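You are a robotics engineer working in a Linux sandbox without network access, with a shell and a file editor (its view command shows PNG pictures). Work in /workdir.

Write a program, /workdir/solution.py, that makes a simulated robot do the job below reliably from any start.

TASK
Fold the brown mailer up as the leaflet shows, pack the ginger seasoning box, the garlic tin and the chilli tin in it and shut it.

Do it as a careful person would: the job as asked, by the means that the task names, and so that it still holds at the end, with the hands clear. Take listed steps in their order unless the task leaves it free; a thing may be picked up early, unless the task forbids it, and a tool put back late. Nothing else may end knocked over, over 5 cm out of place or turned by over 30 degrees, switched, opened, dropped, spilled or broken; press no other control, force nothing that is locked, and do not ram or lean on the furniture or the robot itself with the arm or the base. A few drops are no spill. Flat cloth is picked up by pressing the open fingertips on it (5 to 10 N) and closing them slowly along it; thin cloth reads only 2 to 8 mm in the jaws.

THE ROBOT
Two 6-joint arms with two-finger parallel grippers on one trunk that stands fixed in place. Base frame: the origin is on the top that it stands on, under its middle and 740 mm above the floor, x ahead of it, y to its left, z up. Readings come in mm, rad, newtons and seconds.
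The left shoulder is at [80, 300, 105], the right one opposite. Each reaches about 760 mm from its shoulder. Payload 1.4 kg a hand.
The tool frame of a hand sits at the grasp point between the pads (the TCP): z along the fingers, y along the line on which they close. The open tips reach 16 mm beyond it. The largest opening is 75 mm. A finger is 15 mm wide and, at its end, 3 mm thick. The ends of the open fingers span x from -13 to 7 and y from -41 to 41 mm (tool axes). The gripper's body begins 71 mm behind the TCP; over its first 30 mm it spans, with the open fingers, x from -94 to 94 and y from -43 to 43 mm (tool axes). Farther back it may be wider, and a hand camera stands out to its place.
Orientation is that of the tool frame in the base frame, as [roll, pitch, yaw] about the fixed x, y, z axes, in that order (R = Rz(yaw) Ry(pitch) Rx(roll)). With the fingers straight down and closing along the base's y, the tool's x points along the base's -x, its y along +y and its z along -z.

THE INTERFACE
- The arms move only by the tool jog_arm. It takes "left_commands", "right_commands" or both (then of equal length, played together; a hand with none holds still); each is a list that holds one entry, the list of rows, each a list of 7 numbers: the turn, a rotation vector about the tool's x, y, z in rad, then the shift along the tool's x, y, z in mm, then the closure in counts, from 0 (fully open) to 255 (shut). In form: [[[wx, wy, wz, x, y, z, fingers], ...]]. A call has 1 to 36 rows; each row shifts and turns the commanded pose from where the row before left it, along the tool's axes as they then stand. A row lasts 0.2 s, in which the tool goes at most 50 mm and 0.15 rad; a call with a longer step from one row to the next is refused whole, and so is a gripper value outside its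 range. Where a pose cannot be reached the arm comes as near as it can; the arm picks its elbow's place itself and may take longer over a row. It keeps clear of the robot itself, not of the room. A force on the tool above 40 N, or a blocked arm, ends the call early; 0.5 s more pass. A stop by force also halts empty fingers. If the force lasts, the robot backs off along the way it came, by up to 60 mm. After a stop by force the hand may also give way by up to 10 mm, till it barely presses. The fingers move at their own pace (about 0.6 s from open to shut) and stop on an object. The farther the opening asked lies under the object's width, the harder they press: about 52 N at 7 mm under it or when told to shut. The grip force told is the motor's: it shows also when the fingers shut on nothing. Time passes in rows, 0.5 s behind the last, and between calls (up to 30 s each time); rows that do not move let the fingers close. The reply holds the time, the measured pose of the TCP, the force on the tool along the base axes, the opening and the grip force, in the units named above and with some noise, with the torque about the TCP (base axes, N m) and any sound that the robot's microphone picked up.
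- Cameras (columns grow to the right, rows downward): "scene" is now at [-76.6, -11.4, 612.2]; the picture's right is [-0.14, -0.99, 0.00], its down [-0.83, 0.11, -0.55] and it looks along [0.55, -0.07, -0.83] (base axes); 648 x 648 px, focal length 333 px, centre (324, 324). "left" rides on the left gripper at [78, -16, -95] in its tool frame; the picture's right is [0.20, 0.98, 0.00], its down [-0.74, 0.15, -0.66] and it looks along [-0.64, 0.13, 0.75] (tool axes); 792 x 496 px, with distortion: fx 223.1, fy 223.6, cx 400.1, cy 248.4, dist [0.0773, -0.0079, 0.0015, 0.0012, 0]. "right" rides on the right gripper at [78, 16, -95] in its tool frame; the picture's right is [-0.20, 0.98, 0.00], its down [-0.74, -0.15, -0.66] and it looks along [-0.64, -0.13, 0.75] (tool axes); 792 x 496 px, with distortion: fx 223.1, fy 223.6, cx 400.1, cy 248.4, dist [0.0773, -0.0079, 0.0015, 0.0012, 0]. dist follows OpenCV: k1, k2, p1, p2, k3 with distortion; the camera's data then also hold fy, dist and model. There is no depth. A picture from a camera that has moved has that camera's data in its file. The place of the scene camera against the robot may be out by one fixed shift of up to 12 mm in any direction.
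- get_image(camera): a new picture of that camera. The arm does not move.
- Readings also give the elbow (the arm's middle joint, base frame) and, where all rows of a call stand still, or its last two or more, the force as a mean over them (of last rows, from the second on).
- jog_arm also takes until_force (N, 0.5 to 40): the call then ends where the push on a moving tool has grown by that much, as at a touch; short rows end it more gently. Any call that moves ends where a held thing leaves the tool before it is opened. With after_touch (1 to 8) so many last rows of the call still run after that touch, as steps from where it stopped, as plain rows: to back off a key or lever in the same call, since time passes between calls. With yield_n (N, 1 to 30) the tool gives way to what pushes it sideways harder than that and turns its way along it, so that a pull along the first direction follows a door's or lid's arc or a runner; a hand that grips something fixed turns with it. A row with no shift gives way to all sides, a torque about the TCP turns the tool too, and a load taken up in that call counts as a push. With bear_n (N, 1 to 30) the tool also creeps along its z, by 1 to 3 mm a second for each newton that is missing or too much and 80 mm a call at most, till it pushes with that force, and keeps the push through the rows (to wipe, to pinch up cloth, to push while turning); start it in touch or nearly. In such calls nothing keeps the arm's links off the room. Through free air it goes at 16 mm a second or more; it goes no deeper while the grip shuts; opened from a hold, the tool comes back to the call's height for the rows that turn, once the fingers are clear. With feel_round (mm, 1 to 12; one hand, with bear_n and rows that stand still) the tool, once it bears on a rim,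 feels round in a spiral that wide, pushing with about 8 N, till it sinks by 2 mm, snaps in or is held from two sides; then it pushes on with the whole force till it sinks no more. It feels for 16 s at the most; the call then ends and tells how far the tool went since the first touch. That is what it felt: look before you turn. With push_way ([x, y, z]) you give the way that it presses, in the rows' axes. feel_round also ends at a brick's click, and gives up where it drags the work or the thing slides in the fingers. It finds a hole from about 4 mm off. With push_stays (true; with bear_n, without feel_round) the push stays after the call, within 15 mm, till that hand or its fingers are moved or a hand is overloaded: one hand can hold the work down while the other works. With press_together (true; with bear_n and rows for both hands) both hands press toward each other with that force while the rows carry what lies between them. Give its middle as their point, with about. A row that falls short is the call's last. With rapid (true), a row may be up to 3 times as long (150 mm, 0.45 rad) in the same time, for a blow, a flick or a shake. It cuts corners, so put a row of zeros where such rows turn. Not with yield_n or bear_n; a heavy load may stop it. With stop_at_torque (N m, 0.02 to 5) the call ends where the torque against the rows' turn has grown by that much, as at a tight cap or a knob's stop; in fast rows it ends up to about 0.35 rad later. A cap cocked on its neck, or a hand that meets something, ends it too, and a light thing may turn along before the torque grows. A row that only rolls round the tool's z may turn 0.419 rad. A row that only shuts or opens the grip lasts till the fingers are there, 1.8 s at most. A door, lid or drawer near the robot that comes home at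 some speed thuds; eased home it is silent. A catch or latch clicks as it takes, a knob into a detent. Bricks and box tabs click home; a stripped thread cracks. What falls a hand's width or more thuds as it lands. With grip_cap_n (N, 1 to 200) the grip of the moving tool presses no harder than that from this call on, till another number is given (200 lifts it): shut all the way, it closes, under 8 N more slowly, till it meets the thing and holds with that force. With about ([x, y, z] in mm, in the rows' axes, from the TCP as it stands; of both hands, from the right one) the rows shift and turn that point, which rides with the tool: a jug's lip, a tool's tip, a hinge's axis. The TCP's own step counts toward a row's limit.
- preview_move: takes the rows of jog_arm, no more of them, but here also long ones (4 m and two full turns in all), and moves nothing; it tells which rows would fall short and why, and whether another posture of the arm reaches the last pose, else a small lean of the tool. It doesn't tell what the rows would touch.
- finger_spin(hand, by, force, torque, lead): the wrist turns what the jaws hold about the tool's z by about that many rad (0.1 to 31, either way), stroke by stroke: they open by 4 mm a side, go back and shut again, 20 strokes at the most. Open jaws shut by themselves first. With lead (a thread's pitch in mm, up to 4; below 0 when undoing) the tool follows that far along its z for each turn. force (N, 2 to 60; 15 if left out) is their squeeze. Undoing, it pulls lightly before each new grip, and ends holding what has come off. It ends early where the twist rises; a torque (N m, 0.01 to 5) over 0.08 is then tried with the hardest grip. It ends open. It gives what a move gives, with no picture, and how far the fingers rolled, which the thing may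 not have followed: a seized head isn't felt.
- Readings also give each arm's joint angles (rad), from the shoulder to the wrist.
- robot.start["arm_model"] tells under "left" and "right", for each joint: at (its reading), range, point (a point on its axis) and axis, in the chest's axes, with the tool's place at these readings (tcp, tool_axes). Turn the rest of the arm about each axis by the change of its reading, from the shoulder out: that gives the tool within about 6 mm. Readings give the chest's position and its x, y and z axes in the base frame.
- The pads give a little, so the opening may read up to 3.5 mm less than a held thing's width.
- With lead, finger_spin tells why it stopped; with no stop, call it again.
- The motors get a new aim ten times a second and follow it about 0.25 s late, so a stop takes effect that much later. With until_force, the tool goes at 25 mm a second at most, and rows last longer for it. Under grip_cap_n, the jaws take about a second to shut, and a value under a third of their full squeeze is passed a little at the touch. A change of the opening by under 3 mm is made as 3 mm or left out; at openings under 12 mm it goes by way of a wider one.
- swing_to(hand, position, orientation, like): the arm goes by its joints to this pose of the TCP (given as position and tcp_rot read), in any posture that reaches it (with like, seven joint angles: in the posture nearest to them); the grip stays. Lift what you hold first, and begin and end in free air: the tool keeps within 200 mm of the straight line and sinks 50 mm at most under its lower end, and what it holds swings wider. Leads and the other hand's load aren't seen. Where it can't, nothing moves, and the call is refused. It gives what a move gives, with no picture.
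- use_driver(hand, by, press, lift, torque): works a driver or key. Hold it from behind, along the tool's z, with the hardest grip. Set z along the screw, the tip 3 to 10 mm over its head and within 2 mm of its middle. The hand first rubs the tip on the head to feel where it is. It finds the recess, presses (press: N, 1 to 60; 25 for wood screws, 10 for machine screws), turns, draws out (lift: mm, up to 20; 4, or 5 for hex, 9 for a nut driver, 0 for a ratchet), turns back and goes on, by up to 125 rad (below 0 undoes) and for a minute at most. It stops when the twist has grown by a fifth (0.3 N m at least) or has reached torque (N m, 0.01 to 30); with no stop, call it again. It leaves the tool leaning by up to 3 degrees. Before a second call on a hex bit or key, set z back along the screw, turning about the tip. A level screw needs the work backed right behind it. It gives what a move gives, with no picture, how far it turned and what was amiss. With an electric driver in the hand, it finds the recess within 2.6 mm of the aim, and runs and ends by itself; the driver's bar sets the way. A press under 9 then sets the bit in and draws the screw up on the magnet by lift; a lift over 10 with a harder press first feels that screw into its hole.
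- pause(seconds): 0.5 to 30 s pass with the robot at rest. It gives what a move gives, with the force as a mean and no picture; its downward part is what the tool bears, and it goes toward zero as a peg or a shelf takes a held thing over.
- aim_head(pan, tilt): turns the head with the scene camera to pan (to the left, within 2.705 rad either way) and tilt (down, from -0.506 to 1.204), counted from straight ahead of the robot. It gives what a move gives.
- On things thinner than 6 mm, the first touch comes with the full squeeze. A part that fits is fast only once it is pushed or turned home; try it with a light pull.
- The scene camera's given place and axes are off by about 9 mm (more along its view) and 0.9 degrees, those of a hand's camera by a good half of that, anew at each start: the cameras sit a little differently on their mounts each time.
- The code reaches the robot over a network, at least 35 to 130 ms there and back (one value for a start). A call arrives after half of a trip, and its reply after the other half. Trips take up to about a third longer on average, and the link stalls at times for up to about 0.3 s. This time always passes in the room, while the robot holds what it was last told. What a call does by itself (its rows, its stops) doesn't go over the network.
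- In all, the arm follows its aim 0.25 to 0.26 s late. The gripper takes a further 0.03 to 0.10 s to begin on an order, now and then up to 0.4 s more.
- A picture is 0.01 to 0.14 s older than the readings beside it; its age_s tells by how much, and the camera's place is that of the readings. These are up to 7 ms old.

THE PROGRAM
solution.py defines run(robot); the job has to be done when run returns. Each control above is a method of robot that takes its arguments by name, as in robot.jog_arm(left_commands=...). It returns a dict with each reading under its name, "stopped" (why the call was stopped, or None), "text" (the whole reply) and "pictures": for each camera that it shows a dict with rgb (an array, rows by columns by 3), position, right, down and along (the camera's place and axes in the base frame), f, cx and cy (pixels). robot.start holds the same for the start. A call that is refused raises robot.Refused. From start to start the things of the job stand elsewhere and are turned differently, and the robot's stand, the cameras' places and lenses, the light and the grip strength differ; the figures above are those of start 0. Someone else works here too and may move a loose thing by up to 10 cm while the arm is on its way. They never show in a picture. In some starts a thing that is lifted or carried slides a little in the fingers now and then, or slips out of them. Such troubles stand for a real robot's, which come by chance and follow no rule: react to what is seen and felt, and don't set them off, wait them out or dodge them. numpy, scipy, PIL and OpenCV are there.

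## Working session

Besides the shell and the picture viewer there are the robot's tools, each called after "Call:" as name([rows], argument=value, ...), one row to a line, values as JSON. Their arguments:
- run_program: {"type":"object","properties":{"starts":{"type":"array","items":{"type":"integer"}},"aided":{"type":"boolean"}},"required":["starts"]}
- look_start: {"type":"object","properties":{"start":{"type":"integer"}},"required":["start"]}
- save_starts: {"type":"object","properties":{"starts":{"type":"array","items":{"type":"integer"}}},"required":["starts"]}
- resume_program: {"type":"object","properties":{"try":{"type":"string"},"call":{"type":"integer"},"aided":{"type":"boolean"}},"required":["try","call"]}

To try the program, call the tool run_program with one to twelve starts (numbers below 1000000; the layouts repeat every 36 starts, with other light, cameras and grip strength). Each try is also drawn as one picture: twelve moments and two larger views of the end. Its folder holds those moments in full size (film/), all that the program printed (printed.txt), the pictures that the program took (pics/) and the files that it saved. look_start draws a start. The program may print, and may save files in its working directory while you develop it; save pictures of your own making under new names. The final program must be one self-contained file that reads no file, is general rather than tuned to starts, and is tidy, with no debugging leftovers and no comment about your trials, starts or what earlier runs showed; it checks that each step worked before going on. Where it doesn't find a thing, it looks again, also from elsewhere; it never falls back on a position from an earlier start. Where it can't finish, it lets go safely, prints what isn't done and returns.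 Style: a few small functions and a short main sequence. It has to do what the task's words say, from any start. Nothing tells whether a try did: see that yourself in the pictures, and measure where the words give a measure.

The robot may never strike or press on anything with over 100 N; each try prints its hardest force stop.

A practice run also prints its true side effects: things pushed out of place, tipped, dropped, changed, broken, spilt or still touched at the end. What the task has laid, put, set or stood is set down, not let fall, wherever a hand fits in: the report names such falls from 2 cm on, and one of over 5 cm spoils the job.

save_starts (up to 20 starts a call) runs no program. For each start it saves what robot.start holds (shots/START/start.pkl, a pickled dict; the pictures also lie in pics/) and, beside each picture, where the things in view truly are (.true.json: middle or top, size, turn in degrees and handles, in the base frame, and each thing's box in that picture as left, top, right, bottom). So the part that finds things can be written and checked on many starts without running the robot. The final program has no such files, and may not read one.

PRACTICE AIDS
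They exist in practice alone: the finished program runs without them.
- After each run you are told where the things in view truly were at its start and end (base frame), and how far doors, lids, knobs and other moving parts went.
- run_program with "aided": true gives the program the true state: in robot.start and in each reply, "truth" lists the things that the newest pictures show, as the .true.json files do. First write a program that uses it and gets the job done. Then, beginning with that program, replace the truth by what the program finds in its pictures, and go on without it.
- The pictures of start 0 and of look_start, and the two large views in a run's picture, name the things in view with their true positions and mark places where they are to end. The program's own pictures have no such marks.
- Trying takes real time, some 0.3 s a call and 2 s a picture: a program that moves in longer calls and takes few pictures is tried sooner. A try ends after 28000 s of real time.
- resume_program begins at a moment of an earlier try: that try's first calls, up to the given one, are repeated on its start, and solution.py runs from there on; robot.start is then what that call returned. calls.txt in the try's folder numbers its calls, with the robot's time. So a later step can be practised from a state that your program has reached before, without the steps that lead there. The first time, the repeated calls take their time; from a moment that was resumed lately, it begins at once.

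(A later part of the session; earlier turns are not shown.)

```bash
cd /workdir; ls
```

```text
__pycache__
cal
core.py
dev.py
lib.py
lib0.py
out
pics
runs
shots
sim
solution.py
spy.py
src
start0
tools
```

```bash
cd /workdir; cat runs/030_start20/log.txt; ls runs/030_start20 runs/030_start20/v; wc -l src/*.py spy.py sim/*.py tools/*.py
```

```text
#234 he R(288,-93,127) e(3,-1,0) F(1,0,2) g75  | T(272,-1,2)185 fr=63 ba=55 fe+=62 be+=68 in+=10 fe-?69 be-?69 in-=11
#235 he R(287,-92,75) e(3,0,1) F(0,0,1) g75  | T(272,-1,2)185 fr=63 ba=55 fe+=62 be+=68 in+=10 fe-?69 be-?69 in-=11
#236 he R(286,-91,75) e(2,1,0) F(1,0,0) g75  | T(272,-1,2)185 fr=63 ba=55 fe+=62 be+=68 in+=10 fe-?69 be-?69 in-=11
#237 he R(285,-92,76) e(0,0,1) F(-2,0,0) g75  | T(272,-1,2)185 fr=63 ba=55 fe+=62 be+=68 in+=10 fe-?69 be-?69 in-=11
#238 he R(283,-92,68) e(-1,0,1) F(1,-1,4) g75  | T(272,-1,2)185 fr=63 ba=55 fe+=62 be+=68 in+=10 fe-?69 be-?69 in-=11
#240 he R(284,-93,64) e(1,8,17) F(2,-3,12) g75  | T(272,-1,2)185 fr=65 ba=55 fe+=61 be+=68 in+=10 fe-?69 be-?69 in-=11
#242 he R(276,-88,54) e(-4,3,9) F(0,-2,6) g48  | T(286,12,2)180 fr=65 ba=82 fe+=51 be+=60 in+=10 fe-?69 be-?69 in-=11
#243 he R(277,-81,40) e(-2,0,0) F(1,-1,0) g27  | T(290,16,2)178 fr=65 ba=69 fe+=61 be+=58 in+=10 fe-=69 be-?69 in-=11
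#244 he R(276,-71,33) e(-1,0,-1) F(1,0,-1) g13  | T(290,16,2)177 fr=65 ba=69 fe+=61 be+=58 in+=10 fe-=69 be-?69 in-=11
#247 t=499 MARK held | T(290,16,2)177 fr=65 ba=69 fe+=61 be+=58 in+=10 fe-=69 be-?69 in-=11
runs/030_start20:
calls.txt
film
film.png
log.txt
mark_held.pkl
pics
printed.txt
raw.pkl
solution.py
v

runs/030_start20/v:
0233.pkl
0239.pkl
0241.pkl
0245.pkl
0246.pkl
0247.pkl
   60 src/a_geometry.py
  131 src/b_arm.py
  136 src/c_box.py
  180 src/d_view.py
  169 src/e_rig.py
  220 src/f_skills.py
    2 src/z_dev.py
  108 spy.py
  218 sim/replica.py
    2 tools/build.py
   21 tools/cam.py
    9 tools/crop.py
   43 tools/dry.py
   17 tools/m1.py
   16 tools/mont.py
   19 tools/side.py
   14 tools/top.py
   12 tools/tv.py
   30 tools/v.py
 1407 total
```

```bash
cd /workdir; cat src/a_geometry.py src/b_arm.py src/c_box.py src/e_rig.py
```

```text
"""Folds a roll-end mailer from its flat blank, packs three goods in it and shuts it."""
import cv2
import numpy as np
from scipy.ndimage import map_coordinates
from scipy.spatial.transform import Rotation

# ---------------------------------------------------------------- geometry

X, Y, Z = np.eye(3)
HANDS = ('left', 'right')
SIDE = {'left': 1, 'right': -1}
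OTHER = {'left': 'right', 'right': 'left'}


class Failed(Exception):
    """A step did not work and the job cannot go on."""


def vec(*a):
    return np.array(a, float)


def unit(v):
    return v / (np.linalg.norm(v, axis=-1, keepdims=True) + 1e-12)


def rot(v):
    return cv2.Rodrigues(np.asarray(v, float))[0]


def turn(axis, degrees):
    return rot(axis * np.radians(degrees))


def log(R):
    return Rotation.from_matrix(R).as_rotvec()


def heading(degrees):
    return turn(Z, degrees)[:, 0]


def frame(z, x):
    """Tool axes with the fingers along z and the camera side toward x."""
    z = unit(z)
    y = unit(np.cross(z, x))
    return np.column_stack([np.cross(y, z), y, z])


def solve(residuals, x, scales, robust=slice(None)):
    """Gauss-Newton steps; residuals beyond the scale of a step count for little."""
    for scale in scales:
        r = residuals(x)
        J = np.stack([(residuals(x + d * 1e-3) - r) / 1e-3 for d in np.eye(len(x))], 1)
        w = np.ones(len(r))
        w[robust] = 1 / (1 + (r[robust] / scale) ** 2)
        x = x - np.linalg.solve(J.T @ (J * w[:, None]), J.T @ (w * r))
    return x


# ---------------------------------------------------------------- the arms

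Q_LOW = vec(-2.58, -1.535, 0.035, -1.535, 0.035, -2.059)
Q_HIGH = vec(3.01, 2.059, 3.054, 1.535, 3.106, 2.059)
WRIST = vec(-44, 0, -166.3)
UPPER, FORE, FORE_BEND, LINK = 264.0, np.hypot(245, 60), np.arctan2(60, 245), 74.0
FRICTION = np.radians([0.12, 0.2, 0.15, 0.45, 0.55, 0.55])
STIFFNESS = vec(250, 330, 330, 16, 15, 9) * 1000
SAG = 0.2
# Expected size of an arm's errors: joint zeros (deg), tool place at the start (mm), camera mount (mm, deg).
ARM_ERROR = vec(0.8, 0.8, 0.8, 4, 4, 4, 2.5, 2.5, 2.5, 4, 4, 4, 0.6, 0.6, 0.6)


def base_of(hand):
    return vec(60, 300 * SIDE[hand], 105)


def ik(hand, p, R):
    """Joint angles for a tool pose, and the least room to a limit (rad; below 0: out of reach)."""
    w = p + R @ WRIST - base_of(hand)
    yaw = np.arctan2(w[1], w[0])
    out, across = vec(np.cos(yaw), np.sin(yaw), 0), vec(-np.sin(yaw), np.cos(yaw), 0)
    z = R[:, 2]
    pitch = np.arctan2(-z[2], z @ out)
    link = out * np.cos(pitch) - Z * np.sin(pitch)
    a, b = (w - LINK * link) @ out - 20, (w - LINK * link)[2]
    r = np.hypot(a, b)
    bend = np.arccos(np.clip((r * r - UPPER ** 2 - FORE ** 2) / (2 * UPPER * FORE), -1, 1))
    q2 = np.arctan2(a, b) - np.arctan2(FORE * np.sin(bend), UPPER + FORE * np.cos(bend))
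    q3 = bend + FORE_BEND
    q4 = (pitch - q2 - q3 + 1.5 * np.pi) % (2 * np.pi) - np.pi
    x0 = np.cross(across, link)
    roll = np.arctan2(R[:, 0] @ np.cross(z, x0), R[:, 0] @ x0)
    s = -SIDE[hand]
    q = vec(s * yaw, q2, q3, q4, np.pi / 2 - s * np.arcsin(np.clip(z @ across, -1, 1)), s * roll)
    return q, min((q - Q_LOW).min(), (Q_HIGH - q).min(), (UPPER + FORE - 8 - r) / 50)


def fk(hand, q):
    """Tool pose for joint angles, and the places of shoulder, elbow and the two wrist joints."""
    s = -SIDE[hand]
    R = rot(Z * s * q[0])
    shoulder = base_of(hand) + R @ X * 20
    R = R @ rot(Y * q[1])
    elbow = shoulder + R @ Z * UPPER
    R = R @ rot(Y * (q[2] - np.pi / 2))
    pitch = elbow + R @ vec(245, 0, 60)
    R = R @ rot(Y * q[3])
    wrist = pitch + R @ X * LINK
    R = R @ rot(-Z * s * (q[4] - np.pi / 2)) @ rot(X * s * q[5]) @ rot(Y * np.pi / 2)
    return wrist - R @ WRIST, R, (shoulder, elbow, pitch, wrist)


class Arm:
    """One arm: its readings, what it was last told, and how its true pose differs from the readings."""

    def __init__(self, hand, start):
        self.hand = hand
        self.read(start)
        self.first = self.q
        self.set_error(np.zeros(15))
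        self.forget_aim()
        self.opening = 75.0 if self.gap > 73 else self.gap
        picture = start['pictures'][hand]
        p, R = self.told
        self.mount = (R.T @ (vec(*picture['position']) - p),
                      np.array([picture[k] for k in ('right', 'down', 'along')]) @ R)

    def read(self, reply):
        self.gap = reply[self.hand + '_finger_gap']
        self.force = vec(*reply[self.hand + '_wrist_force'])
        self.reading = (vec(*reply[self.hand + '_position']),
                        Rotation.from_euler('xyz', reply[self.hand + '_tcp_rot']).as_matrix())
        self.q = ik(self.hand, *self.reading)[0]

    def set_error(self, error):
        self.error = error
        self.zero = np.radians(error[:6])
        self.shift = (fk(self.hand, self.first)[0] - fk(self.hand, self.first + self.zero)[0]
                      + error[6:9] - 2.5 * Z)

    def forget_aim(self):
        self.told, self.aim = self.reading, self.q
        self.lead, self.trim = np.zeros(6), np.zeros(6)

    def pose(self, q=None):
        p, R, _ = fk(self.hand, (self.q if q is None else q) + self.zero)
        return p + self.shift, R

    @property
    def goal(self):
        return (*self.pose(self.aim), self.opening)

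    def joints(self, p, R):
        q, room = ik(self.hand, p - self.shift, R)
        q = q - self.zero
        return q, min((q - Q_LOW).min(), (Q_HIGH - q).min(), room + 0.1)

    def pressing(self, goal, force, point):
        """What to ask of the soft joints so that the hand stays at a goal while it pushes at a point."""
        p, R, opening = goal
        q, lever = self.joints(p, R)[0], R.T @ (point - p)
        moved = np.array([a + A @ lever for a, A in map(self.pose, q + 1e-4 * np.eye(6))])
        p, R = self.pose(q + (moved - point) @ force * 1e4 / STIFFNESS)
        return p + SAG * force[2] * Z, R, opening

    def camera_in_tool(self):
        return self.mount[0] + self.error[9:12], self.mount[1] @ rot(np.radians(self.error[12:]))

    def camera(self, q=None):
        """Place of the hand camera and its axes (rows: right, down, along)."""
        (p, R), (place, axes) = self.pose(q), self.camera_in_tool()
        return p + R @ place, axes @ R.T

    def row(self, q, opening):
        """The jog row to the joint angles q, led by the friction of each joint."""
        self.lead = np.clip(self.lead + 4 * (q - self.aim), -FRICTION, FRICTION)
        (p0, R0), (p, R, _) = self.told, fk(self.hand, q + self.lead + self.trim)
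        spin, shift = log(R0.T @ R), R0.T @ (p - p0)
        step = np.r_[spin, shift] / max(1, np.linalg.norm(spin) / 0.148, np.linalg.norm(shift) / 49)
        self.told, self.aim, self.opening = (p0 + R0 @ step[3:], R0 @ rot(step[:3])), q, opening
        return [*map(float, step), int(round(np.clip(255 * (1 - opening / 75), 0, 255)))]

    def balls(self):
        """Spheres (middle, radius) that hold the arm down to the gripper's body."""
        shoulder, elbow, pitch, wrist = fk(self.hand, self.q)[2]
        p, R = self.pose()
        chain = [shoulder * vec(1, 1, 0), shoulder, elbow, pitch, wrist, p + R @ vec(-44, 0, -75)]
        return [(a + (b - a) * s, 48) for a, b in zip(chain, chain[1:]) for s in np.linspace(0, 1, 9)]


# ---------------------------------------------------------------- the mailer
# Flat coordinates in mm: u toward the front wall, v along it, origin in the middle of the base.

CARD = 3.0


def mirrored(half):
    return half + [(u, -v) for u, v in half[::-1]]


def make_panels():
    """Each panel as (parent, point on its crease, way from the crease to its free edge, outline)."""
    panels = {
        'base': (None, (0, 0), (1, 0), mirrored([(56.5, 98.3), (-56.5, 98.3)])),
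        'front': ('base', (56.5, 0), (1, 0),
                  mirrored([(110, 3), (113, 8), (120, 10), (120, 96.3), (56.5, 96.3)])),
        'back': ('base', (-56.5, 0), (-1, 0), mirrored([(-56.5, 96.3), (-119.5, 96.3)])),
        'lid': ('back', (-119.5, 0), (-1, 0), mirrored([(-119.5, 87.4), (-230, 87.4)])),
        'tuck': ('lid', (-230, 0), (-1, 0), mirrored([(-230, 82.7), (-264, 82.7), (-280, 78), (-287, 63)])),
    }
    ear = [(59.6, 95), (118, 95), (116.3, 123), (102, 148.2), (62.5, 148.2), (59.6, 146)]
    wing = [(-122.7, 87.4), (-128.5, 106), (-136, 116), (-152.4, 130.8), (-170, 141.7), (-204.6, 141.7),
            (-224, 87.4)]
    edge = [(51, 230.4), (41.7, 230.4), (39.7, 233.1), (19.9, 233.1), (17.9, 230.4)]
    for s, name in ((1, '+'), (-1, '-')):
        parts = {
            'front ear': ('front', 95, ear),
            'back ear': ('back', 95, [(-u, v) for u, v in ear]),
            'outer': ('base', 98.3, [(58.1, 98.3), (58.1, 161.3), (-58.1, 161.3), (-58.1, 98.3)]),
            'top': ('outer' + name, 161.3, [(54.2, 161.3), (54.2, 168.2), (-54.2, 168.2), (-54.2, 161.3)]),
            'inner': ('top' + name, 168.2,
                      [(54.2, 168.2)] + edge + [(-u, v) for u, v in edge[::-1]] + [(-54.2, 168.2)]),
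            'wing': ('lid', 87.4, wing)}
        for part, (parent, crease, outline) in parts.items():
            panels[part + name] = (parent, (0, s * crease), (0, s), [(u, s * v) for u, v in outline])
    return {name: (parent, vec(*point, CARD / 2), vec(*way, 0), np.array(outline, float))
            for name, (parent, point, way, outline) in panels.items()}


PANELS = make_panels()
NAMES = list(PANELS)
SLOTS = [np.array([(u - 11.8, v - 2.6), (u + 11.8, v - 2.6), (u + 11.8, v + 2.6), (u - 11.8, v + 2.6)])
         for u in (-29.9, 29.9) for v in (-92.4, 92.4)]


def panel_map():
    """The index of the panel at each mm of the flat blank, from (-300, -250) on; -1 where there is none."""
    labels = np.full((450, 500), -1, np.int32)
    for label, outline in [*enumerate(p[3] for p in PANELS.values()), *((-1, slot) for slot in SLOTS)]:
        cv2.fillPoly(labels, [np.int32((outline[:, ::-1] + (250, 300)) * 16)], label, shift=4)
    return labels


def edge_points():
    """Points along all edges: place, tangent, outward normal, panel, and whether the edge is a crease."""
    rows = []
    for index, outline, hole in [*((i, p[3], 1) for i, p in enumerate(PANELS.values())),
                                 *((0, slot, -1) for slot in SLOTS)]:
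        _, point, way, _ = PANELS[NAMES[index]]
        ahead = np.roll(outline, -1, 0)
        sense = hole * np.sign(np.sum(outline[:, 0] * ahead[:, 1] - outline[:, 1] * ahead[:, 0]))
        for a, b in zip(outline, ahead):
            length = np.linalg.norm(b - a)
            t = (b - a) / max(length, 1e-6)
            n = sense * vec(t[1], -t[0])
            count = int(length / (5 if hole > 0 else 3))
            for s in (np.arange(count) + 0.5) / max(count, 1):
                p = a + (b - a) * s
                crease = index > 0 and abs((p - point[:2]) @ way[:2]) < 0.1
                child = hole > 0 and any(parent == NAMES[index] and abs((p - q[:2]) @ w[:2]) < 2
                                         for parent, q, w, _ in PANELS.values())
                if not child:
                    rows.append([*p, CARD / 2, *t, 0, *n, 0, index, crease])
    rows = np.array(rows)
    return rows[:, :3], rows[:, 3:6], rows[:, 6:9], rows[:, 9].astype(int), rows[:, 10] > 0


LABELS = panel_map()
EDGE_PLACE, EDGE_TANGENT, EDGE_NORMAL, EDGE_PANEL, EDGE_CREASE = edge_points()


class Box:
    """The mailer's state: x, y, heading of its front and the angle of each crease (mm, degrees)."""

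    def __init__(self, x, y, front):
        self.state = np.r_[x, y, front, np.zeros(len(NAMES) - 1)]

    def __getitem__(self, name):
        return self.state[2 + NAMES.index(name)]

    def __setitem__(self, name, angle):
        self.state[2 + NAMES.index(name)] = angle

    @property
    def middle(self):
        return vec(*self.state[:2], 0)

    def bent(self, angles):
        """A copy with some creases at other angles."""
        other = Box(0, 0, 0)
        other.state = self.state.copy()
        for name, angle in angles.items():
            other[name] = angle
        return other

    def at(self, u, v, z, panel='base'):
        """Where a point of the flat blank now is; z is 0 on a panel's outer face."""
        R, t = (part[NAMES.index(panel)] for part in panel_poses(self.state))
        return t + R @ vec(u, v, z)

    def way(self, u, v, z, panel='base'):
        return unit(self.at(u, v, z, panel) - self.at(0, 0, 0, panel))


def panel_poses(state):
    """Rotation and shift of each panel from flat coordinates into the base frame."""
    Rs, ts = [turn(Z, state[2])], [vec(*state[:2], 0)]
    for (parent, point, way, _), angle in zip(list(PANELS.values())[1:], state[3:]):
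        i, R = NAMES.index(parent), turn(vec(way[1], -way[0], 0), angle)
        Rs.append(Rs[i] @ R)
        ts.append(ts[i] + Rs[i] @ (point - R @ point))
    return np.array(Rs), np.array(ts)


def card_along(poses, origin, points, skip):
    """For rays from origin through points, the share of the way at which they first meet card."""
    Rs, ts = poses
    o = np.einsum('pji,pj->pi', Rs, origin - ts)
    d = np.einsum('pji,nj->npi', Rs, points - origin)
    s = (CARD / 2 - o[:, 2]) / np.where(abs(d[..., 2]) < 1e-9, 1e-9, d[..., 2])
    cell = np.clip(o[:, :2] + d[..., :2] * s[..., None] + (300.5, 250.5), 0, (449, 499)).astype(int)
    index = np.arange(len(Rs))
    hit = (LABELS[cell[..., 0], cell[..., 1]] == index) & (s > 0) & (index != skip[:, None])
    return np.where(hit, s, np.inf).min(1)


# ---------------------------------------------------------------- moving

TIP = 16.0
OPEN, SHUT = 75.0, 0.0


def lean(toward, degrees, camera):
    """Tool axes: fingers down with the camera on the given side, then leant to point toward a way."""
    return turn(unit(np.cross(toward, Z)), degrees) @ frame(-Z, camera)


def tip_at(point, R, opening, finger=0):
    """The goal that puts one fingertip (+1, -1: on that side of the tool's y; 0: their middle) at a point."""
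    return point - R @ vec(0, finger * opening / 2, TIP), R, opening


class Rig:
    """The robot, moved in true poses."""

    def __init__(self, robot):
        self.robot = robot
        self.arms = {hand: Arm(hand, robot.start) for hand in HANDS}
        self.sightings = []

    def take(self, reply):
        for arm in self.arms.values():
            arm.read(reply)
        return reply

    def play(self, plans, hold=0, **options):
        """Runs each hand's list of (joint angles, opening). Gives why it ended early, or None."""
        count = max(map(len, plans.values())) + hold
        for first in range(0, count, 36):
            rows = {hand + '_commands': [[self.arms[hand].row(*plan[min(i, len(plan) - 1)])
                                          for i in range(first, min(first + 36, count))]]
                    for hand, plan in plans.items()}
            reply = self.take(self.robot.jog_arm(**rows, **options))
            if reply['stopped'] or 'out of reach' in reply['text']:
                for hand in plans:
                    self.arms[hand].forget_aim()
                return reply['stopped'] or 'out of reach'
        return None

    def move(self, paths, pace=30, **options):
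        """Takes each hand through its goals (place, axes, opening) in straight lines, pace mm to a row."""
        plans = {hand: [] for hand in paths}
        last = {hand: self.arms[hand].goal for hand in paths}
        for goals in zip(*paths.values()):
            steps = {hand: (p - last[hand][0], log(last[hand][1].T @ R), opening - last[hand][2])
                     for hand, (p, R, opening) in zip(paths, goals)}
            count = 1 + int(max(max(np.linalg.norm(shift), 330 * np.linalg.norm(spin), abs(change) / 2)
                                for shift, spin, change in steps.values()) / pace)
            for hand, (shift, spin, change) in steps.items():
                p, R, opening = last[hand]
                for s in np.arange(1, count + 1) / count:
                    q, room = self.arms[hand].joints(p + shift * s, R @ rot(spin * s))
                    if room < 0:
                        raise Failed(f'the {hand} arm cannot reach {np.round(p + shift * s)}')
                    plans[hand].append((q, opening + change * s))
            last = dict(zip(paths, goals))
        return self.play(plans, **options)

    def swing(self, goals, floor=60):
        """Takes each hand to its goal by its joints, with the tool no lower than floor on the way."""
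        plans = {}
        for hand, (p, R, opening) in goals.items():
            arm = self.arms[hand]
            q, room = arm.joints(p, R)
            if room < 0:
                raise Failed(f'the {hand} arm cannot reach {np.round(p)}')
            arm.trim = arm.trim / 2
            low = min(floor, p[2], arm.goal[0][2])
            plans[hand], last = [], arm.goal
            fine = [arm.pose(arm.aim + (q - arm.aim) * s) for s in np.linspace(0, 1, 150)]
            for place, axes in fine:
                place[2] = max(place[2], low)
            for (place, axes), (ahead, then) in zip(fine, fine[1:]):
                if np.linalg.norm(ahead - last[0]) > 40 or np.linalg.norm(log(then.T @ last[1])) > 0.115:
                    plans[hand].append((arm.joints(place, axes)[0], opening))
                    last = place, axes
            plans[hand].append((q, opening))
        return self.play(plans, hold=1)

    def reach(self, hand, goals, tolerance, pace=30):
        """Moves a hand through free air, and pushes its joints the last bit to their aim."""
        arm = self.arms[hand]
        self.move({hand: goals}, pace, hold=2)
        for _ in range(3):
            (p, R), (aim, axes, _) = arm.pose(), arm.goal
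            if np.linalg.norm(p - aim + TIP * (R - axes)[:, 2]) < tolerance:
                break
            arm.trim = np.clip(arm.trim + 0.8 * (arm.aim - arm.q), -0.03, 0.03)
            self.play({hand: [(arm.aim, arm.opening)]}, hold=1)

    def view(self, camera):
        picture = self.robot.get_image(camera=camera)['pictures'][camera]
        if camera in HANDS:
            return View(picture, *self.arms[camera].camera(), self.arms.values())
        axes = np.array([picture[k] for k in ('right', 'down', 'along')])
        return View(picture, vec(*picture['position']), axes, self.arms.values())

    def aim_head(self, point):
        self.take(self.robot.aim_head(pan=float(np.arctan2(point[1], point[0] + 100)), tilt=float(
            np.clip(np.arctan2(610, np.hypot(point[0] + 80, point[1])), 0, 1.2))))

    def park(self, *hands):
        self.swing({hand: (vec(300, 300 * SIDE[hand], 300), lean(X, 45, -X), OPEN) for hand in hands}, 150)


# ---------------------------------------------------------------- calibrating

def survey_poses(arm, box, count):
    """Poses with widely differing wrist angles from which the hand camera sees the blank."""
    random, found = np.random.default_rng(0), []
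    for _ in range(4000):
        p = box.middle + random.uniform((-90, -160, 80), (120, 160, 190))
        R = lean(heading(random.uniform(0, 360)), random.uniform(0, 48), heading(random.uniform(0, 360)))
        q, room = arm.joints(p, R)
        place, axes = arm.camera(q)
        wrist = p + R @ WRIST
        if (room > 0.2 and q[1] > -0.2 and axes[2, 2] < -0.5 and wrist[1] * SIDE[arm.hand] > -60
                and min(np.hypot(*point[:2]) for point in (p, place, wrist)) > 160
                and np.hypot(*(wrist - base_of(arm.hand))[:2]) > 170
                and np.linalg.norm(place - axes[2] * place[2] / axes[2, 2] - box.middle) < 110):
            found.append((q, (p, R, OPEN)))
    chosen = found[:1]
    while found and len(chosen) < count:
        chosen.append(max(found, key=lambda a: min(np.linalg.norm(a[0] - b[0]) for b in chosen)))
    return [goal for _, goal in sorted(chosen, key=lambda a: a[0][5])]


def adjust(rig, box):
    """Fits both arms' errors and the blank's place to where the hand cameras found themselves."""
    places = 1 + max(sighting[0] for sighting in rig.sightings)

    def residuals(x):
        for arm, error in zip(rig.arms.values(), x[:30].reshape(2, 15)):
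            arm.set_error(error)
        parts = [x[:30] / np.tile(ARM_ERROR, 2)]
        for index, hand, q, state, place, axes in rig.sightings:
            shift = x[30 + 3 * index:][:3]
            middle, R = vec(*state[:2], 0), turn(Z, shift[2])
            p, A = rig.arms[hand].camera(q)
            parts += [(middle + R @ (place - middle) + vec(*shift[:2], 0) - p) / 0.9,
                      np.degrees(log(A.T @ axes @ R.T)) / 0.3]
        return np.concatenate(parts + [x[30:] / 50])

    x = solve(residuals, np.zeros(30 + 3 * places), (100, 10, 4, 2, 2), slice(30, None))
    box.state[:3] = rig.sightings[-1][3][:3] + x[-3:]
    return np.median(abs(residuals(x)[30:]))


def calibrate(rig, box, hands, count=7):
    """Looks at the flat blank from several poses of each hand, to learn the arms' errors and its place."""
    index = 1 + max((sighting[0] for sighting in rig.sightings), default=-1)
    for hand in hands:
        before = len(rig.sightings)
        for goal in survey_poses(rig.arms[hand], box, count):
            rig.swing({hand: goal}, 80)
            view = rig.view(hand)
            _, share, matched = fit([view], box.state, np.zeros(19), (20, 5), (30, 25, 15, 15, 8, 4, 2.5))
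            if share > 0.6 and matched > 80:
                rig.sightings.append((index, hand, rig.arms[hand].q, box.state.copy(), view.place, view.axes))
        rig.park(hand)
        if len(rig.sightings) < before + count // 2:
            raise Failed(f'the {hand} camera does not see the blank well enough')
    return adjust(rig, box)
```

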